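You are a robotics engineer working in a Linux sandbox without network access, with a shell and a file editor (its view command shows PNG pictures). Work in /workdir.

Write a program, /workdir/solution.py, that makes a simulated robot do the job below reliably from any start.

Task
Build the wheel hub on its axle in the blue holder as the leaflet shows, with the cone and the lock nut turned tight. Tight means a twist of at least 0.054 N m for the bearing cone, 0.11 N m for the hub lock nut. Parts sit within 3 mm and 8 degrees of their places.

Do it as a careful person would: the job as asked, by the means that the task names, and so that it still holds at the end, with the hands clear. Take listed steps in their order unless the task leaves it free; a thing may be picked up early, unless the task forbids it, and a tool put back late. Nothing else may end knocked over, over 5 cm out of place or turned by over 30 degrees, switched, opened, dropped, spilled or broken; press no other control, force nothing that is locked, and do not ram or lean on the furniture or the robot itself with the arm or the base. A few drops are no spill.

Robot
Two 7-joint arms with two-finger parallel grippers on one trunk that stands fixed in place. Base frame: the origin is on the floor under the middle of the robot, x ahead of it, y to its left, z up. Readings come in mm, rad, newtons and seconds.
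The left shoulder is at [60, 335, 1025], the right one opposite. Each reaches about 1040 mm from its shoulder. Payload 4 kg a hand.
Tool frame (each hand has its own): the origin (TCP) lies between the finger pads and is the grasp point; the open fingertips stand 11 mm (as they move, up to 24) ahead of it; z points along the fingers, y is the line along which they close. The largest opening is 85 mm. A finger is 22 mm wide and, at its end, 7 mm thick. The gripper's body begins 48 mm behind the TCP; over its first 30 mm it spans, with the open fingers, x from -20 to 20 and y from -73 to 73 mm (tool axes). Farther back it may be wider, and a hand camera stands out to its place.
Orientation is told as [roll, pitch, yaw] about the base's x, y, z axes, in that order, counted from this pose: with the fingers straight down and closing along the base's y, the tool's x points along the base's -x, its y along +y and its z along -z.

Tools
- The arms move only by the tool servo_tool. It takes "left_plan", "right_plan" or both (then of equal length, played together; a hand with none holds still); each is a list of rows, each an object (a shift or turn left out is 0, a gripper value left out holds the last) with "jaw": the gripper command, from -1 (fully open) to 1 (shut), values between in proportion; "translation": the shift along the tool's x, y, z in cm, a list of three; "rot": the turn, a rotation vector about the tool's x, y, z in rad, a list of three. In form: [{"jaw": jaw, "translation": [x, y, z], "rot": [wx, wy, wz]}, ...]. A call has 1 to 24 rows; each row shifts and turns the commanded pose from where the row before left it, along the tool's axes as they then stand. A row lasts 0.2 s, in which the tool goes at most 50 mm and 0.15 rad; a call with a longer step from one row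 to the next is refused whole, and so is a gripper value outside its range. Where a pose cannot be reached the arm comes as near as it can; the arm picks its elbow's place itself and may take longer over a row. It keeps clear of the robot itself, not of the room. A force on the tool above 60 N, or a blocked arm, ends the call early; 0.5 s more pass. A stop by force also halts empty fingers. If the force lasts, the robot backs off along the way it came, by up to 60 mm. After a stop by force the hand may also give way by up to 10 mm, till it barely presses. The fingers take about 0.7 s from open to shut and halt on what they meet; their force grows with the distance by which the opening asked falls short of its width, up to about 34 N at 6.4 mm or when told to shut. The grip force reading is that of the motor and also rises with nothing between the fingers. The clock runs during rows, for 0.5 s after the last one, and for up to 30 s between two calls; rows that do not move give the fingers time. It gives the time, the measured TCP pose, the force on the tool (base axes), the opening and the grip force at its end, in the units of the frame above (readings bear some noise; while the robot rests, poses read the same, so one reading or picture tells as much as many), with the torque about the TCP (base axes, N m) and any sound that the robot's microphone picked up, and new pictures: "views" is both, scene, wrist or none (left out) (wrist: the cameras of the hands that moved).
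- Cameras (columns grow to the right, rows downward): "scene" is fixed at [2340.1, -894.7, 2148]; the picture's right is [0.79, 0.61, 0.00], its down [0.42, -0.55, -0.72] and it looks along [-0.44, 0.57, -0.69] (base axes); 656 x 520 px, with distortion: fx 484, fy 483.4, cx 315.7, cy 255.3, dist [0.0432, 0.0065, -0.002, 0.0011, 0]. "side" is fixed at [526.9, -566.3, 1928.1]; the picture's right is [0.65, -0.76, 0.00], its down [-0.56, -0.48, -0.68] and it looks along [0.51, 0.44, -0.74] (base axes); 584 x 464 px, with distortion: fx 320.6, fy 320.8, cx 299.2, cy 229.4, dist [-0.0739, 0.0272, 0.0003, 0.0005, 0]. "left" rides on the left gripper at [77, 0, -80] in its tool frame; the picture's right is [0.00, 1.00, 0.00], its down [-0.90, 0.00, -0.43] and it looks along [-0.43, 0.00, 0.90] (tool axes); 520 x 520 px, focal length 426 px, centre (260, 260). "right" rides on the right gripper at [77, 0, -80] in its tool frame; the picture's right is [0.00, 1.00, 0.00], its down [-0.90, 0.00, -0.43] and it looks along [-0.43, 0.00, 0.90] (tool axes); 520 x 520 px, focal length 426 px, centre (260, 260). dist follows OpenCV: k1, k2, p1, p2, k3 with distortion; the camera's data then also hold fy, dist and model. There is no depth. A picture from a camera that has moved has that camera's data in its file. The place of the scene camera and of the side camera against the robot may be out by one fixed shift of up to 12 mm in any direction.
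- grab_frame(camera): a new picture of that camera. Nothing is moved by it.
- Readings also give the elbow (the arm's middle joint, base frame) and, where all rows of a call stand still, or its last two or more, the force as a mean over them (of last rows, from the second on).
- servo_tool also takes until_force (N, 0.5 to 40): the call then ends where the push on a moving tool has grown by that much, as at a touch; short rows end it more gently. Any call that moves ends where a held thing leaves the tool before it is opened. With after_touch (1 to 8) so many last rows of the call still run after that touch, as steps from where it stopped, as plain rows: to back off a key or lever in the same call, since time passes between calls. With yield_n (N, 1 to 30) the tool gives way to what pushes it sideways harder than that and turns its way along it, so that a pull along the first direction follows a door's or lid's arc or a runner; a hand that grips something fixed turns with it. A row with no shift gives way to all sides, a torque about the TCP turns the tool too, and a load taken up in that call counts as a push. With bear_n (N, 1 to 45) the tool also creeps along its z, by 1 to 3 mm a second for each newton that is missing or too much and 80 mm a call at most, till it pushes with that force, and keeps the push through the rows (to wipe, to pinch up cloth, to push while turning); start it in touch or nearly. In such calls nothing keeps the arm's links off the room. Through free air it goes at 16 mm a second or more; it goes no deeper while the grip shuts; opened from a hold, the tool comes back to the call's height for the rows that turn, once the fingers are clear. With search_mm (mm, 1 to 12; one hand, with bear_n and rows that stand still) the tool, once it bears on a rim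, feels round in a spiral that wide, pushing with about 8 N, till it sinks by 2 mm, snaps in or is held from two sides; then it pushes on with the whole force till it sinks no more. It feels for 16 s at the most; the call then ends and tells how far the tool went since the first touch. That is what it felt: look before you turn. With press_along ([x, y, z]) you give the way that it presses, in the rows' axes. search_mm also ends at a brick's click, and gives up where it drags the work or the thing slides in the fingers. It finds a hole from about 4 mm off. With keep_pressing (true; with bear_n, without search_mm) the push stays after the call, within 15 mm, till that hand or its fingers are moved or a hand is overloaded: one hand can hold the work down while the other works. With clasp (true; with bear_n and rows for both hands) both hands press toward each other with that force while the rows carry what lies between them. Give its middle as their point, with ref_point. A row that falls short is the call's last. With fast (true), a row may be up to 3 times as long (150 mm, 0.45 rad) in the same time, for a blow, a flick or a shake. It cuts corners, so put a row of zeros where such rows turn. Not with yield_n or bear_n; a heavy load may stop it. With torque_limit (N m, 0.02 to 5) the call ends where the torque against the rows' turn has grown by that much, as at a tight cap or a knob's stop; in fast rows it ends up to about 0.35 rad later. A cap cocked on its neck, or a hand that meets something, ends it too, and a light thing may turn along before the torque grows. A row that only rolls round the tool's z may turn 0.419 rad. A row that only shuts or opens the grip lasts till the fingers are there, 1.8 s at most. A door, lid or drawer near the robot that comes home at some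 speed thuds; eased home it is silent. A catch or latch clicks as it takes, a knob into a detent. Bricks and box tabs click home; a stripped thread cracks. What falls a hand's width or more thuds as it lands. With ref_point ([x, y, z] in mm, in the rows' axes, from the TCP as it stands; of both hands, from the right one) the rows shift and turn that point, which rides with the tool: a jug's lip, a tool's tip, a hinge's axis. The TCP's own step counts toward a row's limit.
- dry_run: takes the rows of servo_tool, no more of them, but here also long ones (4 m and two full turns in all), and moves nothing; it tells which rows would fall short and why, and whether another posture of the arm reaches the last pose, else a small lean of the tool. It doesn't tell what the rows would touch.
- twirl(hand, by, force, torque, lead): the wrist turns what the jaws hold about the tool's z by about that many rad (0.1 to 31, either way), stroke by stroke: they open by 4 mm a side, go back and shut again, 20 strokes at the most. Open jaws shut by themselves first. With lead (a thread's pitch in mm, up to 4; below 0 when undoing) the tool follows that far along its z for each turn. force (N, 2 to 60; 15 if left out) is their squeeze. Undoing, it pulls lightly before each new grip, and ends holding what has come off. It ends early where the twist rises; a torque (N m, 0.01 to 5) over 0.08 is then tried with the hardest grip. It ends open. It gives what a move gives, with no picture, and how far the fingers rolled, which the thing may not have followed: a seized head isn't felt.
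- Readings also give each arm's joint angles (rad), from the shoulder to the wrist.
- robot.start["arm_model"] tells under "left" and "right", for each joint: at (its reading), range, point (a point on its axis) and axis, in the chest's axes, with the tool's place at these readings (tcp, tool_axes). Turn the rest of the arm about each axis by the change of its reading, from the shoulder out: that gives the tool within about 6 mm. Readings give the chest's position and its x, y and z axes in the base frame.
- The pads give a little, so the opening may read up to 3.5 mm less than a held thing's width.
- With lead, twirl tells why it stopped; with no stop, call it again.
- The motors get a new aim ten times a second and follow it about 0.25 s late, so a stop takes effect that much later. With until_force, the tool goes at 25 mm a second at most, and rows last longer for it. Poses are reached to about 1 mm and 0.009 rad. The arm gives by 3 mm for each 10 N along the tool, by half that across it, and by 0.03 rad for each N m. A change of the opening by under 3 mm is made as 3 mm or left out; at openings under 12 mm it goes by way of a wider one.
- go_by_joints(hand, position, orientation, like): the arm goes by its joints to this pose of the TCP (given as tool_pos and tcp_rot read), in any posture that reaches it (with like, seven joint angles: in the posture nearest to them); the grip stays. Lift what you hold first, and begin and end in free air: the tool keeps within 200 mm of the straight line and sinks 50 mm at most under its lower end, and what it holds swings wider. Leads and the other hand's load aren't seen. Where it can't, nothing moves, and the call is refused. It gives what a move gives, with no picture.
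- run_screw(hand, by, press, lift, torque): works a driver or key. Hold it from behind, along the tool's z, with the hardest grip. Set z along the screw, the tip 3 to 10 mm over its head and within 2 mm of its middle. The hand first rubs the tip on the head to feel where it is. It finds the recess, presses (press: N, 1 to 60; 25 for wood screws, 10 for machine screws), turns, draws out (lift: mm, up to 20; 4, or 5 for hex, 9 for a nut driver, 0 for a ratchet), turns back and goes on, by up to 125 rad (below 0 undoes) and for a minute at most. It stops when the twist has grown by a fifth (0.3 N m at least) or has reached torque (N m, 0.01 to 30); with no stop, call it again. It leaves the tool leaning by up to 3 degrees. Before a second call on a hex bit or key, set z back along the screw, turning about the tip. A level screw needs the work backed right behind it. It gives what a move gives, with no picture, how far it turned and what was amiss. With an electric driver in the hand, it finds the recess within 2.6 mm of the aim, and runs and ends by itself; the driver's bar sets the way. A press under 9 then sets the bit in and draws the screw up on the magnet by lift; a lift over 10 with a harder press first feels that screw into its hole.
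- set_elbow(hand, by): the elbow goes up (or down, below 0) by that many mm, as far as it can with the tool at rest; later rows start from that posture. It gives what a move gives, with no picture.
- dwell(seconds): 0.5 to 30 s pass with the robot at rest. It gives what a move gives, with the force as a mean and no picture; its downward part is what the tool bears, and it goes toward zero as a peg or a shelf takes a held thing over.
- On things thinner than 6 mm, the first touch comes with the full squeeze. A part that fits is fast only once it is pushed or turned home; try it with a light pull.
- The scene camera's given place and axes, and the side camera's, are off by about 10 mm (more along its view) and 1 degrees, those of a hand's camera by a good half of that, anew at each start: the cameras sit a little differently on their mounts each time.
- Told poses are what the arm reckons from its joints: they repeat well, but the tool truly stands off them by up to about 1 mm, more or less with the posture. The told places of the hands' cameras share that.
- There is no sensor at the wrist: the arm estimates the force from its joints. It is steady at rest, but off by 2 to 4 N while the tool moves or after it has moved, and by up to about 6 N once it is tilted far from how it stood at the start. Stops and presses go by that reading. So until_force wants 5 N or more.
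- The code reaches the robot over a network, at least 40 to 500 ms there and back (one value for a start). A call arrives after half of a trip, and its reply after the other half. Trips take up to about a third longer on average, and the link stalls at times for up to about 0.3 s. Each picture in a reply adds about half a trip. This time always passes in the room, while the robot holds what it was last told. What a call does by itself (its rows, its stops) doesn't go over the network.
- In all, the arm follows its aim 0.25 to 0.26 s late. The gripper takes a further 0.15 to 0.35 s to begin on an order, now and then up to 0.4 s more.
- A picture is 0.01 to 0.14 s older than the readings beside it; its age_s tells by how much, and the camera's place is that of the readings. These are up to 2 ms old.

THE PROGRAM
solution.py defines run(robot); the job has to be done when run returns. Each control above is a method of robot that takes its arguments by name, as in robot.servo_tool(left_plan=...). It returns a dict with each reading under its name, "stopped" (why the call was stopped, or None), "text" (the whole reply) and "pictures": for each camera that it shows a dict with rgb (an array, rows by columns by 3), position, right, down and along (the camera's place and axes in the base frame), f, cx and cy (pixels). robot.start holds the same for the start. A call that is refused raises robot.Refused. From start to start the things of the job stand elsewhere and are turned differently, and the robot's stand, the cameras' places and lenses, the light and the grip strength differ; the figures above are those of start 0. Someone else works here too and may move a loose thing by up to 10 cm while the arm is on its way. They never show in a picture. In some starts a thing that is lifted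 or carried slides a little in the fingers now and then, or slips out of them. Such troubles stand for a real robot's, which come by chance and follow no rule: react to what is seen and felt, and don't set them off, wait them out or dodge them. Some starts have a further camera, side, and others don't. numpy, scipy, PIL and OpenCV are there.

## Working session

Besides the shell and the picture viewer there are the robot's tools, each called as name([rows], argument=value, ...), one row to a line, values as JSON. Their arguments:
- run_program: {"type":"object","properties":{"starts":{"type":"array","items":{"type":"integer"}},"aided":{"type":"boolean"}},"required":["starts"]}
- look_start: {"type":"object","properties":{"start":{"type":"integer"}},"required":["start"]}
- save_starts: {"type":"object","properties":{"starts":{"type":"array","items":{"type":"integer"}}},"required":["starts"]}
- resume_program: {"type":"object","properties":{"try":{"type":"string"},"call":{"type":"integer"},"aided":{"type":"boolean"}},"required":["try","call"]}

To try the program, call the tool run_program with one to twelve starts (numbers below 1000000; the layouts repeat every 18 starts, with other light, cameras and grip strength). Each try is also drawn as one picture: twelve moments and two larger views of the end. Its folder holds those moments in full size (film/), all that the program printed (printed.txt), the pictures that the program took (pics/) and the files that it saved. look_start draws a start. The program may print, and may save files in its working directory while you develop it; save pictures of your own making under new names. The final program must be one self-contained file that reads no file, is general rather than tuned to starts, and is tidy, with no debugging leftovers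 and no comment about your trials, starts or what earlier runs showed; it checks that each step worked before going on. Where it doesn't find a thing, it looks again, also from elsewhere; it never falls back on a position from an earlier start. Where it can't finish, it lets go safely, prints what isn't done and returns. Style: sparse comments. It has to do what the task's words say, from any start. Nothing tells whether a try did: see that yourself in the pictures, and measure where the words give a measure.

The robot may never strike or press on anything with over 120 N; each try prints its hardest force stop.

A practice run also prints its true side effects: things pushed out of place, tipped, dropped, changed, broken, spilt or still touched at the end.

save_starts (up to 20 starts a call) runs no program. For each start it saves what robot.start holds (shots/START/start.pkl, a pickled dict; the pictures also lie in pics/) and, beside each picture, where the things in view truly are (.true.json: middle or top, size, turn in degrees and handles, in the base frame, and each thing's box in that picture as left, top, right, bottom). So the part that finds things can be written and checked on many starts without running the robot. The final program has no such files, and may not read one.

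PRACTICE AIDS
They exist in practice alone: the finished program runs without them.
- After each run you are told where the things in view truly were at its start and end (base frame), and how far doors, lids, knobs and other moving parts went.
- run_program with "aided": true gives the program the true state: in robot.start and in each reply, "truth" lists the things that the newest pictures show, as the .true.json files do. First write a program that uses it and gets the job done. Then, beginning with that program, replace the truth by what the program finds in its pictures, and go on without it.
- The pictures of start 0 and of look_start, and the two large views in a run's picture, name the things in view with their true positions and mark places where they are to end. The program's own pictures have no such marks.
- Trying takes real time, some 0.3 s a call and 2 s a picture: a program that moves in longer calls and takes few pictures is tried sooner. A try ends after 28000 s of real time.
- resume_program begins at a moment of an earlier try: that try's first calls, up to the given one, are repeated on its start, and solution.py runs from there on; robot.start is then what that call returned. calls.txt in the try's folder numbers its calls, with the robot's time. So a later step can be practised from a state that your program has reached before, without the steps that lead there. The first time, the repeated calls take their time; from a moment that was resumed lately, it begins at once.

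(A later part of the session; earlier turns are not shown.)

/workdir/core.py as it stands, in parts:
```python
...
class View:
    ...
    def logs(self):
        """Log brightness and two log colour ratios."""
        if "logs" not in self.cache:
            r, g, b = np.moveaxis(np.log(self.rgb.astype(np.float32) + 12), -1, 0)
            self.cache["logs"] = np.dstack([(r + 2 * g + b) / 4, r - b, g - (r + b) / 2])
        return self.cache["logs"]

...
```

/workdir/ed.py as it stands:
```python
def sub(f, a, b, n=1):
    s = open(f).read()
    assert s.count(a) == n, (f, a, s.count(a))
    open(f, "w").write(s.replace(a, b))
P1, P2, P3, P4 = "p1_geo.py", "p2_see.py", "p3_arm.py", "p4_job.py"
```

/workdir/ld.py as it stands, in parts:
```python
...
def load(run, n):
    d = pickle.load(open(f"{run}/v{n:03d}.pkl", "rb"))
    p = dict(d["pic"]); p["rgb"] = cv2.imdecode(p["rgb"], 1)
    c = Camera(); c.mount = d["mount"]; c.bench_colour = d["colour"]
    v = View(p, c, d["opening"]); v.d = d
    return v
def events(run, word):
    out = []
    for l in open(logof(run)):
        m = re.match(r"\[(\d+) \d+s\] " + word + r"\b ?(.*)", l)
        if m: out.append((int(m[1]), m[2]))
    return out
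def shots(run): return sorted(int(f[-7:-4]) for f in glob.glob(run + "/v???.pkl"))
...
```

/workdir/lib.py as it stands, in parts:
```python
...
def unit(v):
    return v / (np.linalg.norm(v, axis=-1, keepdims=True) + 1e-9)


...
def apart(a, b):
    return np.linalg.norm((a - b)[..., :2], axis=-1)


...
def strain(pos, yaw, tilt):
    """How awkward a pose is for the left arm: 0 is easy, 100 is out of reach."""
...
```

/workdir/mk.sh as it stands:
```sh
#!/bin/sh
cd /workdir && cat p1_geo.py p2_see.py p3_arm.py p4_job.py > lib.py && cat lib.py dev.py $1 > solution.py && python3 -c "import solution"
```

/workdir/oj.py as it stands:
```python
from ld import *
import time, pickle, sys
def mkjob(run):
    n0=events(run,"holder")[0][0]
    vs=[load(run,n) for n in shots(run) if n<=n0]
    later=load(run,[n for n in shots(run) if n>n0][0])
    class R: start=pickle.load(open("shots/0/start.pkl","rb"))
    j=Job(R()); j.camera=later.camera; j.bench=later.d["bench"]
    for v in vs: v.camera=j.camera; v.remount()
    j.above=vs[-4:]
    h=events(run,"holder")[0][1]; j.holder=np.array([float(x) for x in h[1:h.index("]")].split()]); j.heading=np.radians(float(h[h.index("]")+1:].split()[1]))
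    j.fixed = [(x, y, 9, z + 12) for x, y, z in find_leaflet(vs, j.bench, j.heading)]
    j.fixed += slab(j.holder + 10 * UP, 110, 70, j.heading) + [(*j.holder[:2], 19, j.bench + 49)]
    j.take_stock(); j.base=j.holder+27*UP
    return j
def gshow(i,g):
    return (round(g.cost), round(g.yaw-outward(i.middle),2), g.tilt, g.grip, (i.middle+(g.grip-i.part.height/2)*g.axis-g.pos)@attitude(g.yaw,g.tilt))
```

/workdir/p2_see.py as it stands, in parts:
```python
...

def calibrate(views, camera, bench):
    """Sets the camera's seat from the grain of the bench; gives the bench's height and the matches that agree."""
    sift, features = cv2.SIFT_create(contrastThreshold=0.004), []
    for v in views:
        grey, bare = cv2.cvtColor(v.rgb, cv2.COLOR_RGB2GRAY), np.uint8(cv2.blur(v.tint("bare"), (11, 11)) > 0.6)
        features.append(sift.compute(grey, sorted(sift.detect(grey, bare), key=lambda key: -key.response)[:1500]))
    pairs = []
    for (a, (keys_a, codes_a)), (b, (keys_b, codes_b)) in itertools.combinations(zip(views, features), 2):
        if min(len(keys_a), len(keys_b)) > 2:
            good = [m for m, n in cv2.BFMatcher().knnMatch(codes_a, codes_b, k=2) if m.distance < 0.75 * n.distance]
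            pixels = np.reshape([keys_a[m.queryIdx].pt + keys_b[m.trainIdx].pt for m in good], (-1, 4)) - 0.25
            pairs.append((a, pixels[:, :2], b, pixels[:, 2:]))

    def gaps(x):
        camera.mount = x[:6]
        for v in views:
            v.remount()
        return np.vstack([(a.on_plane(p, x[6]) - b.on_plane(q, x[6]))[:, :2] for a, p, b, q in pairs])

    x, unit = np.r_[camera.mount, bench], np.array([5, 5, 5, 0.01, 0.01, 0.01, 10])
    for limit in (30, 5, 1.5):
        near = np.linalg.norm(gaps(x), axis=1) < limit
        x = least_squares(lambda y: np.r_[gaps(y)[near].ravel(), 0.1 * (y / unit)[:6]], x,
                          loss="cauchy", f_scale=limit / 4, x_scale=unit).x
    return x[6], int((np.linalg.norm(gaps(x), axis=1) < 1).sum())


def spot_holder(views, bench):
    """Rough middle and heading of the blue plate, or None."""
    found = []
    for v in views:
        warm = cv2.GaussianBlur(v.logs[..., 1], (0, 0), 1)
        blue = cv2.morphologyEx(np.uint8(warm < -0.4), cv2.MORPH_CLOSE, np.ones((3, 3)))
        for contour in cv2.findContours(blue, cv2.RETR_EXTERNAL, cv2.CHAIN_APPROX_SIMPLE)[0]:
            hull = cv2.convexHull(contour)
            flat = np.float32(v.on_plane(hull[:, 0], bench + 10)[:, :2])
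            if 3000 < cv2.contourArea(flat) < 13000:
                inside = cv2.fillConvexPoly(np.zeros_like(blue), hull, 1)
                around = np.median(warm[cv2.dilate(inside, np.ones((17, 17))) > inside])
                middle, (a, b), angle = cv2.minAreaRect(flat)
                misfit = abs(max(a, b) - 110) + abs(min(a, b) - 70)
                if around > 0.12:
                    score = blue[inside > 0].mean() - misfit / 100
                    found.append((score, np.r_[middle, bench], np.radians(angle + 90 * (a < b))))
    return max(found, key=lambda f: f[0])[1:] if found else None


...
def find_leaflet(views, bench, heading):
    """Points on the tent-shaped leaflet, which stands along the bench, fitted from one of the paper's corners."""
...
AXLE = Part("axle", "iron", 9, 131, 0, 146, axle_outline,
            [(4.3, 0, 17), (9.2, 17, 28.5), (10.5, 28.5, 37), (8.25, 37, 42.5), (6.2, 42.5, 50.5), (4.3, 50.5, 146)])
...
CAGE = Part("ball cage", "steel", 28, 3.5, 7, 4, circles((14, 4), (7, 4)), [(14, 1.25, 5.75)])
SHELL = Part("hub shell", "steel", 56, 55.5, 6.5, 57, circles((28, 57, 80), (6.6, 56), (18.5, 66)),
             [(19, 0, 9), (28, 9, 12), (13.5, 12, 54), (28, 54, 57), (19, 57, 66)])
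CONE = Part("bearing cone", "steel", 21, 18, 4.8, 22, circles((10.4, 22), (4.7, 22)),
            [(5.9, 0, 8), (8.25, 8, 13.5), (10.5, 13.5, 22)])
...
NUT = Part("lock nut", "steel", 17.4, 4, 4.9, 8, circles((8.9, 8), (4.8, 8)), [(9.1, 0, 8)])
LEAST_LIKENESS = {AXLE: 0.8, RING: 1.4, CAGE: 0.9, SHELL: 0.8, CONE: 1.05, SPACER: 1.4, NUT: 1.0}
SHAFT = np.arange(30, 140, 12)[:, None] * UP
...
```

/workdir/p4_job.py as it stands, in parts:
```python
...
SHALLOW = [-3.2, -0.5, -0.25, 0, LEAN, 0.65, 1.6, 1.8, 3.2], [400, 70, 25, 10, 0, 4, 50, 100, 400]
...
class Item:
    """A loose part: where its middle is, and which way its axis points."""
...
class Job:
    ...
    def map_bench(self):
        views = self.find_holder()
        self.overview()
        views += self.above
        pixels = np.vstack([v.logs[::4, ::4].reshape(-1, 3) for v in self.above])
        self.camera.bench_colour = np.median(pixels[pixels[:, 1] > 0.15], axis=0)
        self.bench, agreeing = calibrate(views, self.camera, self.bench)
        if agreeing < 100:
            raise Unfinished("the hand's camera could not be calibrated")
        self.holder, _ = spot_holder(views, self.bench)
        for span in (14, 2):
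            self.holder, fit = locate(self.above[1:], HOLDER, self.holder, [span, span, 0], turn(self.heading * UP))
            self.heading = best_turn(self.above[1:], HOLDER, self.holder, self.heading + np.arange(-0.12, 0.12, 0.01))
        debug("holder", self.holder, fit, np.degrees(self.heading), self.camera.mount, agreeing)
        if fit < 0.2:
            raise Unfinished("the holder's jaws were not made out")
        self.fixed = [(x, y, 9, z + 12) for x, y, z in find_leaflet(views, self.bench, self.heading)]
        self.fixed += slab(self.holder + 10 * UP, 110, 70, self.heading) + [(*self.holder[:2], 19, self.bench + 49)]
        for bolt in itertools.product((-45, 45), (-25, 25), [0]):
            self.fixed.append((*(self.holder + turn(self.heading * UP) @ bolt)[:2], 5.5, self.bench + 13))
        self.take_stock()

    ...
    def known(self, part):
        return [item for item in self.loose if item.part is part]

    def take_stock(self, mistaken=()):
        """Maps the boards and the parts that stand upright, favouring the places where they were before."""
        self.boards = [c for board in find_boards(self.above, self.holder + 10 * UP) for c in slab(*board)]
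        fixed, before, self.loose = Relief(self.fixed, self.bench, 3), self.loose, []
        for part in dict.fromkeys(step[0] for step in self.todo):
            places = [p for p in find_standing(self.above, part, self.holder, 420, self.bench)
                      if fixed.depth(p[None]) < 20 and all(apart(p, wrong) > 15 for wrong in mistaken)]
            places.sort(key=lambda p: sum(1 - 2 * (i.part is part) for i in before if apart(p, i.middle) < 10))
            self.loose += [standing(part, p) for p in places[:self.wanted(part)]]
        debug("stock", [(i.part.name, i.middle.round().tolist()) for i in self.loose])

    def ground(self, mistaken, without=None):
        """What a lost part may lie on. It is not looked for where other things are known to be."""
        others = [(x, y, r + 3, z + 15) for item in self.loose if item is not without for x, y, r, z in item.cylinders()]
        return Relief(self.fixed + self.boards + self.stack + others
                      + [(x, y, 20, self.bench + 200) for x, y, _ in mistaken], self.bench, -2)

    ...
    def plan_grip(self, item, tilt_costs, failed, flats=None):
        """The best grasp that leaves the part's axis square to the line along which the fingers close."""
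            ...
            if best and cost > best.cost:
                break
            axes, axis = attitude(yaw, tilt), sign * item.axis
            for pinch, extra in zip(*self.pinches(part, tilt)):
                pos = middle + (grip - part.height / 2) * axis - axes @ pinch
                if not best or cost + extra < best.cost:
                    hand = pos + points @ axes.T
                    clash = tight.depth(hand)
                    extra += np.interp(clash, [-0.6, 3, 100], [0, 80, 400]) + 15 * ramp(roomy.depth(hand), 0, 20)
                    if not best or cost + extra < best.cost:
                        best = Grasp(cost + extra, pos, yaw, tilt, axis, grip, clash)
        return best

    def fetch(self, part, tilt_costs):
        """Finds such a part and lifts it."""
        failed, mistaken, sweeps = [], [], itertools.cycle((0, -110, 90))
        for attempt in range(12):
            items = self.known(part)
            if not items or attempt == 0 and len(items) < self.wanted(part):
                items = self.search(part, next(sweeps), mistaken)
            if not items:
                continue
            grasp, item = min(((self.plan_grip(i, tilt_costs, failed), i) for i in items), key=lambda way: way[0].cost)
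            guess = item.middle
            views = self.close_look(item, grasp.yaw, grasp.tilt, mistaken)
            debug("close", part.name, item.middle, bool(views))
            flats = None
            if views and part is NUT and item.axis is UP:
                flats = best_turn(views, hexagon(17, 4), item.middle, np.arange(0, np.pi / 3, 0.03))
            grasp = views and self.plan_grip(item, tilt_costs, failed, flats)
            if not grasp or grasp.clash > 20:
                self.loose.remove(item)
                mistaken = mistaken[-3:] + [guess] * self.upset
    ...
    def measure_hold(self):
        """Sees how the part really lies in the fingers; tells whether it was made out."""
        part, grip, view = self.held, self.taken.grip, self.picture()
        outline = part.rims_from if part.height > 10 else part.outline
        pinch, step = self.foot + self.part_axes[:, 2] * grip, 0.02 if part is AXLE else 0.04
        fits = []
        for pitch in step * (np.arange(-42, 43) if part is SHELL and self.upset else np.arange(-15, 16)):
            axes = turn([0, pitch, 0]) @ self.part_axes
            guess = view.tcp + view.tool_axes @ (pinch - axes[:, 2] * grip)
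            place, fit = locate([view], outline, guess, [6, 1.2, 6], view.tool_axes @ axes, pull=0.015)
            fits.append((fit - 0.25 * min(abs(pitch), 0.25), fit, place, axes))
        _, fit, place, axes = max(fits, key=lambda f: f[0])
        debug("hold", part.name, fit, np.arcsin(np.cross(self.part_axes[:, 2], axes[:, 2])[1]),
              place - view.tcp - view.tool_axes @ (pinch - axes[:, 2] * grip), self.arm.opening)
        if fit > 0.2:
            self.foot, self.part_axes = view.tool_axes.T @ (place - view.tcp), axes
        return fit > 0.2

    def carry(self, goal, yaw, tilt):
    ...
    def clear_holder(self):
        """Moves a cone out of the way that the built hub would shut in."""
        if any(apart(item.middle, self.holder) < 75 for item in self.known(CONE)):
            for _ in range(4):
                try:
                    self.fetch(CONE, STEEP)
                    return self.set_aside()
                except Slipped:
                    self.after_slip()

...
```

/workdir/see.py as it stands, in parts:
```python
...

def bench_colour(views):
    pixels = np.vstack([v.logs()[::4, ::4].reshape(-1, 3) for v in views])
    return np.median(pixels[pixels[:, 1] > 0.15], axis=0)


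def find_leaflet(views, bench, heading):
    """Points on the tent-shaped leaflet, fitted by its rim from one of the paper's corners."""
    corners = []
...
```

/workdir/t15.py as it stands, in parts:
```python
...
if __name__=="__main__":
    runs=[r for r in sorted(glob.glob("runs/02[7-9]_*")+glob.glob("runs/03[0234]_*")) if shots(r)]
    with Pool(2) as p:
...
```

View /workdir/v/a.png

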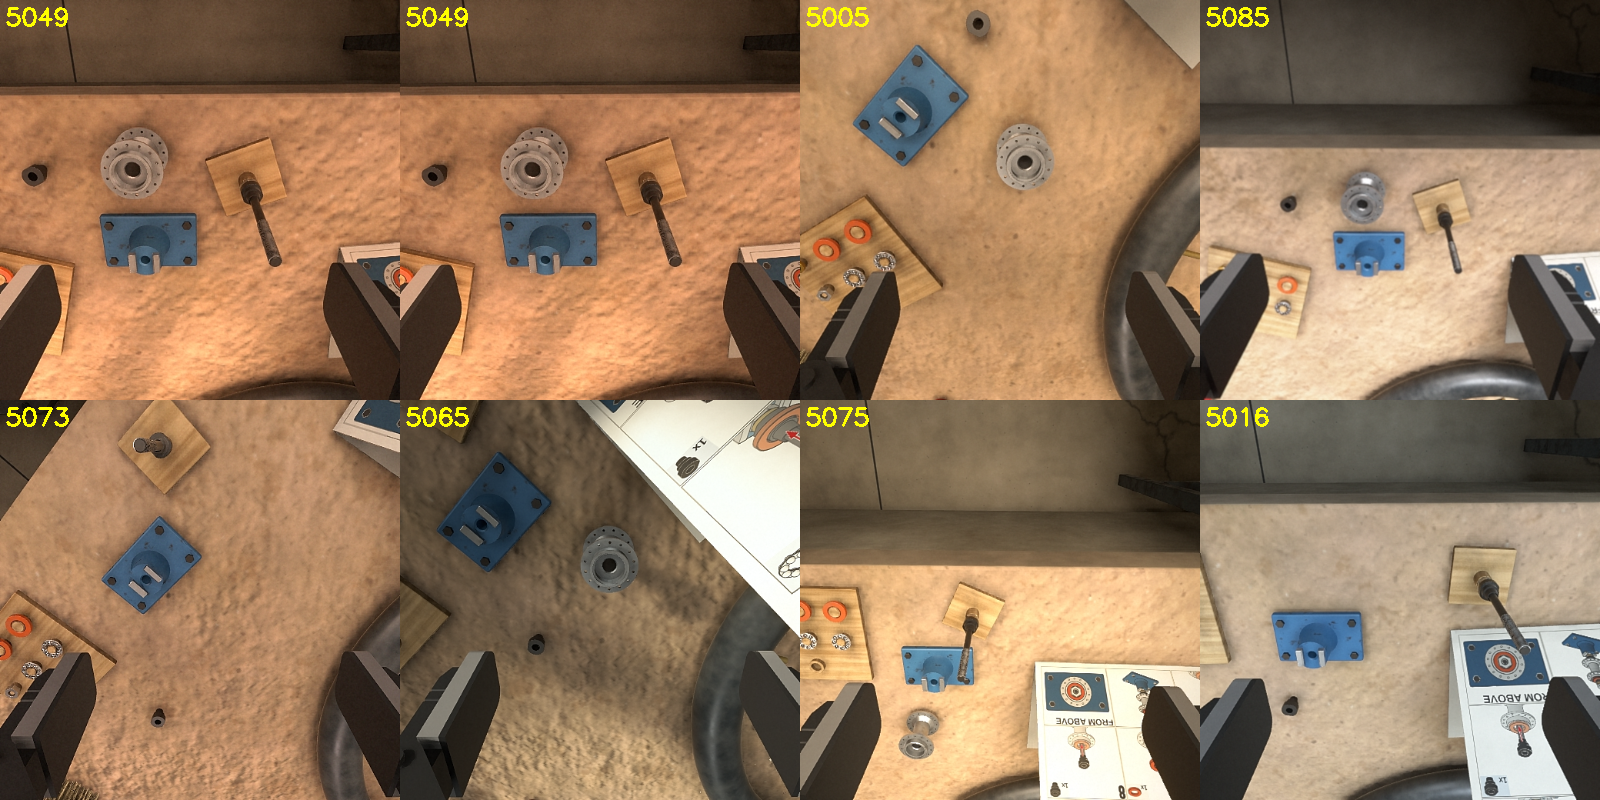

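```bash
cd /workdir; cat > e5.py <<'EOF'
from ed import *
sub(P2, '''def calibrate(views, camera, bench):''', '''def bench_colour(views):
    """The warm colour that fills most of the pictures."""
    pixels = np.vstack([v.logs[::4, ::4].reshape(-1, 3) for v in views])
    return np.median(pixels[pixels[:, 1] > np.percentile(pixels[:, 1], 85) - 0.3], axis=0)


def calibrate(views, camera, bench):''')
sub(P2, '''        warm = cv2.GaussianBlur(v.logs[..., 1], (0, 0), 1)
        blue = cv2.morphologyEx(np.uint8(warm < -0.4), cv2.MORPH_CLOSE, np.ones((3, 3)))
''', '''        warm = cv2.GaussianBlur(v.logs[..., 1], (0, 0), 1) - bench_colour([v])[1]
        blue = cv2.morphologyEx(np.uint8(warm < -0.72), cv2.MORPH_CLOSE, np.ones((3, 3)))
''')
sub(P2, "if around > 0.12:", "if around > -0.2:")
sub(P4, '''        pixels = np.vstack([v.logs[::4, ::4].reshape(-1, 3) for v in self.above])
        self.camera.bench_colour = np.median(pixels[pixels[:, 1] > 0.15], axis=0)
''', '''        self.camera.bench_colour = bench_colour(self.above)
''')
sub(P2, "CAGE: 0.9,", "CAGE: 1.0,")
sub(P4, '''        if fit > 0.2:
            self.foot, self.part_axes = view.tool_axes.T @ (place - view.tcp), axes
        return fit > 0.2
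''', '''        if fit < (0.12 if part in (AXLE, SHELL) else 0.2):
            return False
        self.foot, self.part_axes = view.tool_axes.T @ (place - view.tcp), axes
        return True
''')
sub(P4, '''            grasp, item = min(((self.plan_grip(i, tilt_costs, failed), i) for i in items), key=lambda way: way[0].cost)
''', '''            grasp, item = min(((self.plan_grip(i, tilt_costs, failed), i) for i in items),
                              key=lambda way: way[0].cost - 200 * self.by_holder(way[1]))
''')
sub(P4, '''    def take_stock(self, mistaken=()):''', '''    def by_holder(self, item):
        """Whether the built hub would shut the item in."""
        return apart(item.middle, self.holder) < 75

    def take_stock(self, mistaken=()):''')
sub(P4, '''        """Moves a cone out of the way that the built hub would shut in."""
        if any(apart(item.middle, self.holder) < 75 for item in self.known(CONE)):
''', '''        if any(map(self.by_holder, self.known(CONE))):
''')
sub(P4, "np.interp(clash, [-0.6, 3, 100], [0, 80, 400])", "np.interp(clash, [-0.6, 3, 20, 100], [0, 80, 400, 800])")
sub(P4, '''        self.fixed = [(x, y, 9, z + 12) for x, y, z in find_leaflet(views, self.bench, self.heading)]
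''', '''        self.leaflet = find_leaflet(views, self.bench, self.heading)
        self.fixed = [(x, y, 9, z + 12) for x, y, z in self.leaflet]
''')
sub(P4, '''+ [(x, y, 20, self.bench + 200) for x, y, _ in mistaken], self.bench, -2)''', '''+ [(x, y, 20, self.bench + 200) for x, y, _ in [*mistaken, *self.leaflet]], self.bench, -2)''')
sub("oj.py", '''    j.fixed = [(x, y, 9, z + 12) for x, y, z in find_leaflet(vs, j.bench, j.heading)]''', '''    j.leaflet=find_leaflet(vs, j.bench, j.heading); j.fixed = [(x, y, 9, z + 12) for x, y, z in j.leaflet]''')
EOF
python3 e5.py; ./mk.sh; python3 t17.py | tail -2 | cut -c1-1500; cat > t19.py <<'EOF'
from oj import *
for run in sorted(glob.glob("runs/03[0234]_*")):
    n0=events(run,"holder")[0][0]; vs=[load(run,n) for n in shots(run) if n<=n0]; later=load(run,[n for n in shots(run) if n>n0][0])
    h=events(run,"holder")[0][1]; holder=np.array([float(x) for x in h[1:h.index("]")].split()])
    print(run[5:],later.camera.bench_colour,bench_colour(vs[-4:])-later.camera.bench_colour,[None if s is None else round(float(apart(s[0],holder))) for s in [spot_holder([v],750.) for v in vs]])
run="runs/034_start4012"; j=mkjob(run)
j.stack=[(*j.base[:2],29,j.base[2]+106),(*j.base[:2],5.5,j.base[2]+146)]
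j.loose=[i for i in j.loose if i.part not in (AXLE,SHELL,CAGE)]
it=Item(CAGE,np.array([705.2,63.9,757.3]),unit(np.array([0.5,0,0.87]))); j.loose.append(it)
g=j.plan_grip(it,SHALLOW,[]); print(gshow(it,g),g.clash,strain(g.pos,g.yaw,g.tilt))
print(j.leaflet[j.leaflet[:,2]<760][::6])
EOF
python3 t19.py
```

```text
holder seen 118 118
[(0, 660, 90), (0, 670, 70), (0, 670, 80), (0, 670, 90), (0, 680, 80), (1, 450, 490), (1, 450, 500), (2, 660, 130), (2, 670, 130), (3, 670, 80), (3, 680, 80), (4, 660, 130), (4, 670, 130), (4, 680, 130), (5, 660, 80), (5, 670, 80), (5, 680, 80), (6, 660, 80), (6, 660, 90), (6, 670, 80), (7, 480, 450), (7, 480, 460), (8, 660, 80), (8, 670, 70), (8, 670, 80), (8, 670, 90), (8, 680, 80), (9, 660, 70), (9, 660, 80), (9, 670, 70), (9, 670, 80), (9, 670, 90), (10, 660, 70), (10, 670, 80), (10, 670, 90), (10, 680, 80), (11, 660, 80), (11, 670, 70), (11, 670, 80), (12, 660, 80), (12, 660, 90), (12, 670, 80), (12, 670, 90), (13, 470, 460), (13, 480, 460), (13, 490, 450), (13, 490, 460), (14, 440, 490), (14, 450, 480), (14, 450, 490), (14, 460, 490), (15, 440, 490), (15, 440, 500), (15, 450, 490), (15, 450, 500), (16, 660, 80), (16, 660, 90), (16, 670, 80), (16, 670, 90), (17, 660, 90), (17, 670, 70), (17, 670, 80)]
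030_start0 [5.1  0.43 0.01] [0. 0. 0.] [6, 5, 5, None, 3, 6, None]
030_start13 [5.13 0.5  0.05] [-0.02  0.01  0.  ] [7, 7, 7, None, 6, 8, 13]
030_start3 [5.07 0.38 0.04] [-0.01 -0.   -0.  ] [2, 3, 2, None, 2, 2, None]
030_start5 [5.06 0.42 0.02] [0. 0. 0.] [3, 3, 3, None, 2, 2, None]
030_start8 [4.87 0.38 0.02] [-0.01 -0.   -0.  ] [3, 2, 1, None, 3, 2, None]
030_start9 [5.14 0.4  0.03] [-0. -0. -0.] [8, 7, 6, None, 8, 8, 16]
032_start1008 [5.   0.42 0.02] [0.01 0.   0.  ] [2, 3, 3, None, 2, 3, None]
032_start2020 [5.06 0.31 0.02] [-0.02 -0.   -0.  ] [3, 3, 2, None, 3, 5, None]
032_start2022 [5.11 0.48 0.02] [0. 0. 0.] [6, 6, 7, None, 5, 2, None]
032_start2025 [5.09 0.4  0.03] [-0. -0. -0.] [6, 5, 5, None, 4, 4, 9]
032_start2027 [4.98 0.47 0.04] [-0.  0.  0.] [3, 3, 4, None, 8, 5, None]
032_start2028 [5.11 0.43 0.04] [0. 0. 0.] [8, 8, 8, None, 7, 6, None]
033_start3006 [5.12 0.32 0.05] [-0.01 -0.01 -0.  ] [10, 10, 10, None, 10, 8, None]
033_start3007 [5.27 0.31 0.06] [-0.03 -0.01 -0.  ] [7, 7, 7, None, 9, 5, 1]
033_start3009 [5.25 0.36 0.01] [ 0.   -0.01 -0.  ] [3, 3, 2, None, 1, 2, None]
033_start3014 [5.04 0.52 0.03] [0.   0.01 0.  ] [1, 2, 3, None, 7, 4, None]
033_start3020 [4.95 0.44 0.03] [0. 0. 0.] [5, 5, 5, None, 6, 4, 3]
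033_start3022 [5.02 0.45 0.04] [0.   0.01 0.  ] [3, 4, 4, None, 5, 5, 9]
033_start3023 [4.93 0.48 0.04] [0.   0.01 0.  ] [3, 5, 5, None, 5, 2, None]
034_start4000 [5.07 0.38 0.03] [-0.01 -0.   -0.  ] [9, 9, 8, None, 6, 8, None]
034_start4003 [4.98 0.5  0.03] [-0.01  0.01  0.  ] [5, 6, 5, None, 4, 3, 2]
034_start4009 [5.21 0.37 0.03] [-0. -0. -0.] [5, 6, 5, None, 6, 8, 9]
034_start4010 [5.1  0.37 0.03] [-0.01 -0.   -0.  ] [11, 11, 12, None, 10, 11, 11]
034_start4012 [5.03 0.4  0.02] [-0. -0. -0.] [6, 5, 4, None, 4, 7, None]
034_start4013 [5.18 0.49 0.02] [-0.05  0.01  0.  ] [5, 7, 7, None, 1, 4, None]
(433, np.float64(0.53), -0.5, 3.5, array([-7.  , -0.  , 21.83])) 1.880561503519175 306.4859742684896
[[690.25 314.62 750.87]
 [684.69 350.19 750.87]
 [679.14 385.76 750.87]
 [673.59 421.33 750.87]
 [668.04 456.9  750.87]
 [662.49 492.47 750.87]
 [656.94 528.04 750.87]
 [651.39 563.61 750.87]
 [645.84 599.18 750.87]
 [640.28 634.75 750.87]
 [634.73 670.32 750.87]
 [629.18 705.88 750.87]
 [623.63 741.45 750.87]]
```

run_program(starts=[5049,5005,5085,5073,5065,5075,5016,5031], aided=true)

```text
start 5049: the program ran to its end; ended at 979 s after 370 calls; force stops 0; side effects: none; picture: runs/040_start5049/film.png
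truly, at the start (base frame, mm): hub axle middle [587.0, 189.0, 833.0], turned -70.0 degrees; dust ring middle [721.0, -53.0, 770.0], turned -106.0 degrees; ball cage middle [769.0, -66.0, 771.0], turned -106.0 degrees; hub shell middle [558.0, 79.0, 783.0], turned 18.0 degrees; ball cage middle [755.0, -114.0, 771.0], turned -106.0 degrees; dust ring middle [707.0, -101.0, 770.0], turned -106.0 degrees; brass spacer middle [693.0, -149.0, 770.0], turned -106.0 degrees; bearing cone middle [577.0, -31.0, 761.0], turned -155.0 degrees; hub lock nut middle [741.0, -163.0, 772.0], turned -106.0 degrees; axle block middle [587.0, 189.0, 764.0], turned -70.0 degrees; hub parts board middle [755.0, -114.0, 762.0], turned -106.0 degrees
truly, at the end (base frame, mm): hub axle middle [665.0, 80.0, 850.0], turned -94.0 degrees; dust ring middle [666.0, 80.0, 883.0], turned -106.0 degrees; hub shell middle [666.0, 80.0, 850.0], turned 44.0 degrees; brass spacer middle [665.0, 80.0, 897.0], turned -94.0 degrees; bearing cone middle [665.0, 80.0, 883.0], turned -116.0 degrees; hub lock nut middle [665.0, 80.0, 903.0], turned -110.0 degrees; axle block middle [587.0, 189.0, 764.0], turned -70.0 degrees; hub parts board middle [755.0, -114.0, 762.0], turned -106.0 degrees
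The hub is built, with the cone and the lock nut tight.

start 5005: the program ran to its end; ended at 1026 s after 360 calls; force stops 0; side effects: none; picture: runs/040_start5005/film.png
truly, at the start (base frame, mm): hub axle middle [299.0, 519.0, 833.0], turned -38.0 degrees; dust ring middle [589.0, 417.0, 770.0], turned -59.0 degrees; ball cage middle [632.0, 442.0, 771.0], turned -59.0 degrees; hub shell middle [490.0, 611.0, 783.0], turned -67.0 degrees; ball cage middle [658.0, 400.0, 771.0], turned -59.0 degrees; dust ring middle [615.0, 374.0, 770.0], turned -59.0 degrees; brass spacer middle [641.0, 331.0, 770.0], turned -59.0 degrees; bearing cone middle [369.0, 566.0, 761.0], turned -23.0 degrees; hub lock nut middle [684.0, 357.0, 772.0], turned -59.0 degrees; axle block middle [299.0, 519.0, 764.0], turned -38.0 degrees; hub parts board middle [658.0, 400.0, 762.0], turned -59.0 degrees; leaflet middle [183.0, 831.0, 883.0], turned -37.0 degrees
truly, at the end (base frame, mm): hub axle middle [450.0, 492.0, 850.0], turned -50.0 degrees; dust ring middle [450.0, 492.0, 883.0], turned -50.0 degrees; ball cage middle [450.0, 493.0, 876.0], turned -121.0 degrees; hub shell middle [450.0, 493.0, 850.0], turned -96.0 degrees; ball cage middle [450.0, 492.0, 823.0], turned -67.0 degrees; dust ring middle [449.0, 492.0, 816.0], turned -163.0 degrees; brass spacer middle [450.0, 492.0, 897.0], turned -28.0 degrees; bearing cone middle [450.0, 492.0, 883.0], turned -33.0 degrees; hub lock nut middle [450.0, 492.0, 903.0], turned -131.0 degrees; axle block middle [299.0, 519.0, 764.0], turned -38.0 degrees; leaflet middle [183.0, 831.0, 883.0], turned -37.0 degrees; hub parts board middle [658.0, 400.0, 762.0], turned -59.0 degrees
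[168 334s] UNWIND [-2.52  0.15 -1.89  2.28 -0.33  0.58  1.01]
The hub is built, with the cone and the lock nut tight.

start 5085: the program ran to its end; ended at 1103 s after 390 calls; force stops 0; side effects: none; picture: runs/040_start5085/film.png
truly, at the start (base frame, mm): hub axle middle [587.0, 189.0, 833.0], turned -70.0 degrees; dust ring middle [721.0, -53.0, 770.0], turned -106.0 degrees; ball cage middle [769.0, -66.0, 771.0], turned -106.0 degrees; hub shell middle [558.0, 79.0, 783.0], turned 18.0 degrees; ball cage middle [755.0, -114.0, 771.0], turned -106.0 degrees; dust ring middle [707.0, -101.0, 770.0], turned -106.0 degrees; brass spacer middle [693.0, -149.0, 770.0], turned -106.0 degrees; bearing cone middle [577.0, -31.0, 761.0], turned -155.0 degrees; hub lock nut middle [741.0, -163.0, 772.0], turned -106.0 degrees; axle block middle [587.0, 189.0, 764.0], turned -70.0 degrees
truly, at the end (base frame, mm): hub axle middle [665.0, 80.0, 850.0], turned -95.0 degrees; dust ring middle [665.0, 80.0, 816.0], turned 164.0 degrees; ball cage middle [665.0, 79.0, 876.0], turned -105.0 degrees; hub shell middle [665.0, 79.0, 850.0], turned 43.0 degrees; ball cage middle [665.0, 80.0, 823.0], turned -61.0 degrees; dust ring middle [665.0, 79.0, 883.0], turned -135.0 degrees; brass spacer middle [665.0, 80.0, 897.0], turned -81.0 degrees; bearing cone middle [665.0, 80.0, 883.0], turned -104.0 degrees; hub lock nut middle [665.0, 80.0, 903.0], turned -163.0 degrees; axle block middle [587.0, 189.0, 764.0], turned -70.0 degrees; hub parts board middle [755.0, -115.0, 762.0], turned -106.0 degrees
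The hub is built, with the cone and the lock nut tight.

start 5073: the program ran to its end; ended at 1130 s after 396 calls; force stops 0; side effects: none; picture: runs/040_start5073/film.png
truly, at the start (base frame, mm): hub axle middle [313.0, 515.0, 833.0], turned -47.0 degrees; dust ring middle [521.0, 319.0, 770.0], turned -44.0 degrees; ball cage middle [555.0, 355.0, 771.0], turned -44.0 degrees; hub shell middle [174.0, 562.0, 783.0], turned -6.0 degrees; ball cage middle [591.0, 320.0, 771.0], turned -44.0 degrees; dust ring middle [556.0, 284.0, 770.0], turned -44.0 degrees; bearing cone middle [685.0, 487.0, 761.0], turned 64.0 degrees; hub lock nut middle [627.0, 285.0, 772.0], turned -44.0 degrees; axle block middle [313.0, 515.0, 764.0], turned -47.0 degrees; hub parts board middle [591.0, 320.0, 762.0], turned -44.0 degrees; leaflet middle [166.0, 878.0, 883.0], turned -30.0 degrees
truly, at the end (base frame, mm): hub axle middle [449.0, 491.0, 850.0], turned -50.0 degrees; dust ring middle [450.0, 492.0, 816.0], turned 14.0 degrees; hub shell middle [449.0, 492.0, 850.0], turned -48.0 degrees; dust ring middle [449.0, 491.0, 883.0], turned -18.0 degrees; brass spacer middle [449.0, 491.0, 897.0], turned -11.0 degrees; bearing cone middle [449.0, 491.0, 883.0], turned -156.0 degrees; hub lock nut middle [449.0, 491.0, 903.0], turned -127.0 degrees; axle block middle [313.0, 515.0, 764.0], turned -47.0 degrees; hub parts board middle [591.0, 320.0, 762.0], turned -44.0 degrees
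[126 253s] missed 0.0
The hub is built, with the cone and the lock nut tight.

start 5065: the program ran to its end; ended at 1031 s after 384 calls; force stops 0; side effects: none; picture: runs/040_start5065/film.png
truly, at the start (base frame, mm): hub axle middle [367.0, 426.0, 833.0], turned -33.0 degrees; dust ring middle [532.0, 274.0, 770.0], turned -45.0 degrees; hub shell middle [522.0, 578.0, 783.0], turned 141.0 degrees; dust ring middle [567.0, 238.0, 770.0], turned -45.0 degrees; brass spacer middle [603.0, 203.0, 770.0], turned -45.0 degrees; bearing cone middle [639.0, 490.0, 761.0], turned -99.0 degrees; hub lock nut middle [638.0, 238.0, 772.0], turned -45.0 degrees; leaflet middle [298.0, 761.0, 883.0], turned -46.0 degrees; axle block middle [367.0, 426.0, 764.0], turned -33.0 degrees; hub parts board middle [603.0, 273.0, 762.0], turned -45.0 degrees
truly, at the end (base frame, mm): hub axle middle [485.0, 456.0, 850.0], turned -50.0 degrees; dust ring middle [485.0, 456.0, 883.0], turned -108.0 degrees; hub shell middle [485.0, 457.0, 850.0], turned 13.0 degrees; brass spacer middle [485.0, 456.0, 897.0], turned 6.0 degrees; bearing cone middle [485.0, 456.0, 883.0], turned -174.0 degrees; hub lock nut middle [485.0, 456.0, 903.0], turned -134.0 degrees; axle block middle [367.0, 426.0, 764.0], turned -33.0 degrees; leaflet middle [298.0, 761.0, 883.0], turned -46.0 degrees; hub parts board middle [602.0, 274.0, 762.0], turned -45.0 degrees
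[273 634s] UNWIND [-0.8   0.53 -0.77  1.64 -2.75 -1.14  0.26]
The hub is built, with the cone and the lock nut tight.

start 5075: the program ran to its end; ended at 1078 s after 376 calls; force stops 0; side effects: none; picture: runs/040_start5075/film.png
truly, at the start (base frame, mm): hub axle middle [568.0, 137.0, 833.0], turned -115.0 degrees; dust ring middle [562.0, -55.0, 770.0], turned -91.0 degrees; ball cage middle [612.0, -56.0, 771.0], turned -91.0 degrees; hub shell middle [784.0, 45.0, 783.0], turned 37.0 degrees; ball cage middle [611.0, -106.0, 771.0], turned -91.0 degrees; dust ring middle [561.0, -105.0, 770.0], turned -91.0 degrees; brass spacer middle [560.0, -155.0, 770.0], turned -91.0 degrees; bearing cone middle [762.0, -112.0, 761.0], turned -131.0 degrees; hub lock nut middle [610.0, -156.0, 772.0], turned -91.0 degrees; hub parts board middle [611.0, -106.0, 762.0], turned -91.0 degrees; hand brush middle [750.0, -350.0, 789.0], turned 5.0 degrees; axle block middle [568.0, 137.0, 764.0], turned -115.0 degrees
truly, at the end (base frame, mm): hub axle middle [665.0, 80.0, 850.0], turned -94.0 degrees; dust ring middle [665.0, 79.0, 883.0], turned -68.0 degrees; hub shell middle [665.0, 79.0, 850.0], turned 23.0 degrees; brass spacer middle [665.0, 80.0, 897.0], turned -59.0 degrees; bearing cone middle [665.0, 80.0, 883.0], turned 58.0 degrees; hub lock nut middle [665.0, 80.0, 903.0], turned -82.0 degrees; axle block middle [568.0, 137.0, 764.0], turned -115.0 degrees; leaflet middle [756.0, 439.0, 883.0], turned -91.0 degrees; hub parts board middle [611.0, -107.0, 762.0], turned -91.0 degrees
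The hub is built, with the cone and the lock nut tight.

start 5016: the program ran to its end; ended at 1026 s after 383 calls; force stops 0; side effects: none; picture: runs/040_start5016/film.png
truly, at the start (base frame, mm): hub axle middle [583.0, 278.0, 833.0], turned -93.0 degrees; dust ring middle [573.0, -74.0, 770.0], turned -89.0 degrees; ball cage middle [623.0, -73.0, 771.0], turned -89.0 degrees; hub shell middle [814.0, -62.0, 783.0], turned -94.0 degrees; ball cage middle [623.0, -123.0, 771.0], turned -89.0 degrees; dust ring middle [573.0, -124.0, 770.0], turned -89.0 degrees; brass spacer middle [574.0, -174.0, 770.0], turned -89.0 degrees; bearing cone middle [773.0, 30.0, 761.0], turned 170.0 degrees; hub lock nut middle [624.0, -173.0, 772.0], turned -89.0 degrees; axle block middle [583.0, 278.0, 764.0], turned -93.0 degrees; hub parts board middle [623.0, -123.0, 762.0], turned -89.0 degrees; hand brush middle [750.0, -350.0, 789.0], turned 5.0 degrees; leaflet middle [743.0, 461.0, 883.0], turned -87.0 degrees
truly, at the end (base frame, mm): hub axle middle [666.0, 80.0, 850.0], turned -95.0 degrees; dust ring middle [665.0, 80.0, 883.0], turned -63.0 degrees; hub shell middle [665.0, 80.0, 850.0], turned -94.0 degrees; dust ring middle [666.0, 80.0, 816.0], turned -66.0 degrees; brass spacer middle [665.0, 80.0, 897.0], turned -82.0 degrees; bearing cone middle [666.0, 80.0, 883.0], turned 154.0 degrees; hub lock nut middle [666.0, 80.0, 903.0], turned -71.0 degrees; axle block middle [583.0, 278.0, 764.0], turned -93.0 degrees; leaflet middle [743.0, 461.0, 883.0], turned -87.0 degrees; hub parts board middle [622.0, -125.0, 762.0], turned -89.0 degrees
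[127 222s] missed 0.0
The hub is built, with the cone and the lock nut tight.

start 5031: the program ran to its end; ended at 970 s after 378 calls; force stops 0; side effects: none; picture: runs/040_start5031/film.png
truly, at the start (base frame, mm): hub axle middle [587.0, 189.0, 833.0], turned -70.0 degrees; dust ring middle [721.0, -53.0, 770.0], turned -106.0 degrees; ball cage middle [769.0, -66.0, 771.0], turned -106.0 degrees; hub shell middle [558.0, 79.0, 783.0], turned 18.0 degrees; ball cage middle [755.0, -114.0, 771.0], turned -106.0 degrees; dust ring middle [707.0, -101.0, 770.0], turned -106.0 degrees; brass spacer middle [693.0, -149.0, 770.0], turned -106.0 degrees; bearing cone middle [577.0, -31.0, 761.0], turned -155.0 degrees; hub lock nut middle [741.0, -163.0, 772.0], turned -106.0 degrees; axle block middle [587.0, 189.0, 764.0], turned -70.0 degrees; hub parts board middle [755.0, -114.0, 762.0], turned -106.0 degrees; hand brush middle [750.0, -350.0, 789.0], turned 5.0 degrees
truly, at the end (base frame, mm): hub axle middle [664.0, 80.0, 850.0], turned -95.0 degrees; dust ring middle [664.0, 80.0, 883.0], turned -104.0 degrees; hub shell middle [665.0, 80.0, 850.0], turned 47.0 degrees; brass spacer middle [664.0, 79.0, 897.0], turned -91.0 degrees; bearing cone middle [664.0, 80.0, 883.0], turned -117.0 degrees; hub lock nut middle [664.0, 80.0, 903.0], turned -111.0 degrees; axle block middle [587.0, 189.0, 764.0], turned -70.0 degrees; hub parts board middle [755.0, -115.0, 762.0], turned -106.0 degrees
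The hub is built, with the cone and the lock nut tight.
```

```bash
cd /workdir; cat > mg.py <<'EOF'
# margins of the decisions in dev runs
import sys
from ld import *
def nums(t): return [float(x) for x in re.findall(r"-?\d+\.?\d*(?:e-?\d+)?",t)]
names=["axle","dust ring","ball cage","hub shell","bearing cone","brass spacer","lock nut"]
for run in sorted(glob.glob(f"runs/{sys.argv[1]}_*")):
    h=events(run,"holder")[0]; n0=h[0]
    print("==",run[5:],"bench",nums(h[1])[2],"agree",nums(h[1])[-1],"fit",nums(h[1])[3],"bore",nums(events(run,"bore")[0][1])[3],"| searches",len(events(run,"stock"))-1,"aside",len(events(run,"aside")),"wiggle",len(events(run,"wiggle")),"SHORT",len(events(run,"SHORT")),"slip",[t.split("[")[0] for n,t in events(run,"SLIP")],"twist",len(events(run,"twist")))
    for p in names:
        c=events(run,"cand "+p); far=sorted([nums(t)[4] for n,t in c if n==n0],reverse=True)
        close={}
        for n,t in c:
            if n!=n0: close[n]=max(close.get(n,0),nums(t)[4])
        print(f"   {p:13s} far",[round(x,2) for x in far[:4]],"near",[round(x,2) for x in close.values()],"lies",[round(nums(t)[0],2) for n,t in events(run,"lies "+p)],"hold",[round(nums(t)[0],2) for n,t in events(run,"hold "+p)],"z",[round(nums(t)[2],1) for n,t in events(run,"seen "+p)])
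    print("   change",[round(nums(t)[0],2) for n,t in events(run,"change")],"tip",[round(nums(t)[3],2) for n,t in events(run,"tip")])
EOF
python3 mg.py 040
```

```text
== 040_start5005 bench 749.67 agree 3554.0 fit 0.534 bore 0.551 | searches 0 aside 0 wiggle 0 SHORT 0 slip [] twist 0
   axle          far [0.3, 0.11] near [0.41] lies [] hold [0.44] z [-0.5]
   dust ring     far [0.7, 0.68, 0.16, 0.12] near [0.73, 0.72] lies [] hold [0.76, 0.76] z [-0.5, 0.2]
   ball cage     far [0.57, 0.55] near [0.61, 0.61] lies [] hold [0.57, 0.54] z [3.4, -1.2]
   hub shell     far [0.43] near [0.55] lies [] hold [0.34] z [0.2]
   bearing cone  far [0.3] near [0.66] lies [] hold [0.5] z [-0.9, -1.4]
   brass spacer  far [0.62] near [0.68] lies [] hold [0.75] z [-0.8]
   lock nut      far [0.71] near [0.68] lies [] hold [0.49] z [-0.9, -1.0]
   change [0.89, 1.19, 0.99, 0.54, 0.63, 1.31, 0.99, 0.92, 0.77] tip [0.59, 0.6, 0.59, 0.52, 0.46, 0.66, 0.49, 0.53, 0.63, 0.51, 0.5]
== 040_start5016 bench 750.16 agree 4543.0 fit 0.541 bore 0.507 | searches 0 aside 0 wiggle 1 SHORT 1 slip [] twist 0
   axle          far [0.41] near [0.36] lies [] hold [0.45] z [-0.9]
   dust ring     far [0.68, 0.66, 0.23, 0.1] near [0.73] lies [2.11] hold [0.71, 0.74] z [-0.8, 0.1]
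   ball cage     far [0.57, 0.57] near [0.6] lies [1.72] hold [0.55, 0.51] z [-0.3, -0.8]
   hub shell     far [0.42] near [0.41] lies [1.24, 1.38] hold [0.25] z [0.7]
   bearing cone  far [0.68, 0.26] near [] lies [1.71] hold [0.4] z [8.3, -0.8]
   brass spacer  far [0.62] near [] lies [2.09] hold [0.76] z [-0.1]
   lock nut      far [0.67, 0.12] near [] lies [1.76] hold [0.43] z [0.2, 0.1]
   change [0.92, 1.23, 1.0, 0.51, 0.57, 1.17, 0.95, 0.95, 0.66] tip [0.64, 0.63, 0.65, 0.55, 0.54, 0.63, 0.53, 0.57, 0.64, 0.56, 0.56]
== 040_start5031 bench 750.35 agree 5990.0 fit 0.535 bore 0.571 | searches 0 aside 0 wiggle 0 SHORT 0 slip [] twist 0
   axle          far [0.3] near [0.39] lies [] hold [0.41] z [-1.7]
   dust ring     far [0.71, 0.67] near [0.73, 0.72] lies [] hold [0.7, 0.7] z [-2.0, -0.7]
   ball cage     far [0.55, 0.54] near [0.52, 0.51] lies [] hold [0.48, 0.5] z [3.4, -1.4]
   hub shell     far [0.44] near [0.5] lies [] hold [0.31] z [0.9]
   bearing cone  far [0.62, 0.22] near [0.6] lies [] hold [0.57] z [-0.1, -0.7]
   brass spacer  far [0.59] near [0.63] lies [] hold [0.75] z [-0.7]
   lock nut      far [0.59] near [0.62] lies [] hold [0.53] z [-1.6, -1.1]
   change [0.91, 1.16, 0.92, 0.52, 0.34, 1.16, 0.74, 0.89, 0.77] tip [0.57, 0.57, 0.55, 0.48, 0.45, 0.61, 0.43, 0.46, 0.58, 0.45, 0.46]
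== 040_start5049 bench 749.9 agree 5211.0 fit 0.555 bore 0.568 | searches 0 aside 0 wiggle 1 SHORT 2 slip [] twist 0
   axle          far [0.33] near [0.35] lies [] hold [0.41] z [-0.8]
   dust ring     far [0.71, 0.67] near [0.72, 0.72] lies [] hold [0.73, 0.74] z [-0.7, 0.1]
   ball cage     far [0.48, 0.46, 0.11] near [0.52, 0.49] lies [] hold [0.55, 0.54] z [0.5, 4.3]
   hub shell     far [0.49] near [0.54] lies [] hold [0.28] z [-0.1]
   bearing cone  far [0.67, 0.26] near [0.61] lies [] hold [0.55] z [-2.2, -2.1]
   brass spacer  far [0.64] near [0.66] lies [] hold [0.74] z [-0.7]
   lock nut      far [0.74, 0.11] near [0.69] lies [] hold [0.52] z [-0.3, 0.7]
   change [0.99, 1.26, 1.04, 0.5, 0.72, 1.32, 0.96, 0.96, 0.71] tip [0.63, 0.63, 0.62, 0.59, 0.59, 0.67, 0.54, 0.54, 0.63, 0.6, 0.59]
== 040_start5065 bench 750.06 agree 6243.0 fit 0.605 bore 0.616 | searches 0 aside 0 wiggle 2 SHORT 0 slip [] twist 0
   axle          far [0.34] near [0.38] lies [] hold [0.37] z [-0.7]
   dust ring     far [0.7, 0.68, 0.13] near [0.71, 0.71] lies [] hold [0.74, 0.71] z [-1.8, -1.2]
   ball cage     far [0.61, 0.58] near [0.64, 0.65] lies [] hold [0.52, 0.51] z [0.1, 5.1]
   hub shell     far [0.43] near [0.56] lies [] hold [0.31] z [0.3]
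   bearing cone  far [0.67, 0.25] near [0.66] lies [] hold [0.53] z [0.1, -0.3]
   brass spacer  far [0.66] near [0.71] lies [] hold [0.78] z [-1.1]
   lock nut      far [0.7] near [0.7] lies [] hold [0.45] z [-2.9, -1.0]
   change [0.81, 1.29, 1.06, 0.54, 0.59, 1.24, 1.18, 0.92, 0.74] tip [0.54, 0.55, 0.56, 0.46, 0.5, 0.6, 0.49, 0.51, 0.58, 0.52, 0.48]
== 040_start5073 bench 749.08 agree 4177.0 fit 0.565 bore 0.523 | searches 1 aside 0 wiggle 1 SHORT 0 slip [] twist 0
   axle          far [0.38, 0.11] near [0.42] lies [] hold [0.46] z [-0.7]
   dust ring     far [0.69, 0.68, 0.17] near [0.72, 0.71] lies [2.15] hold [0.73, 0.77] z [0.2, 0.0]
   ball cage     far [0.46, 0.44] near [0.55, 0.43] lies [1.56] hold [0.56, 0.56] z [0.1, 0.5]
   hub shell     far [0.34] near [0.49, 0.61] lies [0.23, 1.48] hold [0.29] z [0.6]
   bearing cone  far [0.68] near [0.68] lies [1.71] hold [0.58] z [3.1, 0.8]
   brass spacer  far [0.64] near [0.43] lies [2.14] hold [0.79] z [0.5]
   lock nut      far [0.7, 0.13] near [0.67] lies [1.78] hold [0.51] z [-1.1, 0.2]
   change [0.87, 1.26, 0.94, 0.59, 1.1, 1.47, 1.03, 0.95, 0.75] tip [0.64, 0.64, 0.64, 0.59, 0.56, 0.62, 0.52, 0.57, 0.61, 0.53, 0.53]
== 040_start5075 bench 749.57 agree 4071.0 fit 0.544 bore 0.551 | searches 0 aside 0 wiggle 1 SHORT 1 slip [] twist 0
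   axle          far [0.44] near [0.42] lies [] hold [0.44] z [-0.7]
   dust ring     far [0.65, 0.38, 0.24] near [0.4, 0.69] lies [] hold [0.67, 0.67] z [-0.2, -0.5]
   ball cage     far [0.56, 0.55] near [0.58, 0.6] lies [] hold [0.53, 0.52] z [1.9, 0.8]
   hub shell     far [0.41] near [0.54] lies [] hold [0.32] z [-0.5]
   bearing cone  far [0.63, 0.24] near [0.65] lies [] hold [0.53] z [8.5, -1.1]
   brass spacer  far [0.62] near [0.69] lies [] hold [0.78] z [-1.6]
   lock nut      far [0.72] near [0.68] lies [] hold [0.5] z [-1.2, -1.1]
   change [0.88, 1.18, 0.94, 0.58, 0.67, 0.95, 0.9, 0.92, 0.71] tip [0.63, 0.63, 0.63, 0.54, 0.54, 0.64, 0.47, 0.56, 0.64, 0.59, 0.54]
== 040_start5085 bench 750.13 agree 4608.0 fit 0.509 bore 0.54 | searches 0 aside 0 wiggle 1 SHORT 2 slip [] twist 0
   axle          far [0.23, 0.19] near [0.34] lies [] hold [0.39] z [-1.7]
   dust ring     far [0.68, 0.63] near [0.54, 0.73] lies [2.07] hold [0.67, 0.69] z [-0.3, 0.3]
   ball cage     far [0.41, 0.38] near [0.37, 0.39] lies [] hold [0.47, 0.49] z [1.6, 4.6]
   hub shell     far [0.42] near [0.49] lies [] hold [0.26] z [0.2]
   bearing cone  far [0.49, 0.23] near [] lies [1.67] hold [0.55] z [1.3, -1.9]
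   brass spacer  far [0.59] near [] lies [2.05] hold [0.76] z [0.1]
   lock nut      far [0.56, 0.33] near [] lies [1.75] hold [0.5] z [-0.9, -0.3]
   change [0.95, 1.14, 0.91, 0.45, 0.46, 1.11, 0.84, 0.81, 0.56] tip [0.58, 0.57, 0.58, 0.51, 0.47, 0.57, 0.4, 0.47, 0.58, 0.48, 0.47]
```

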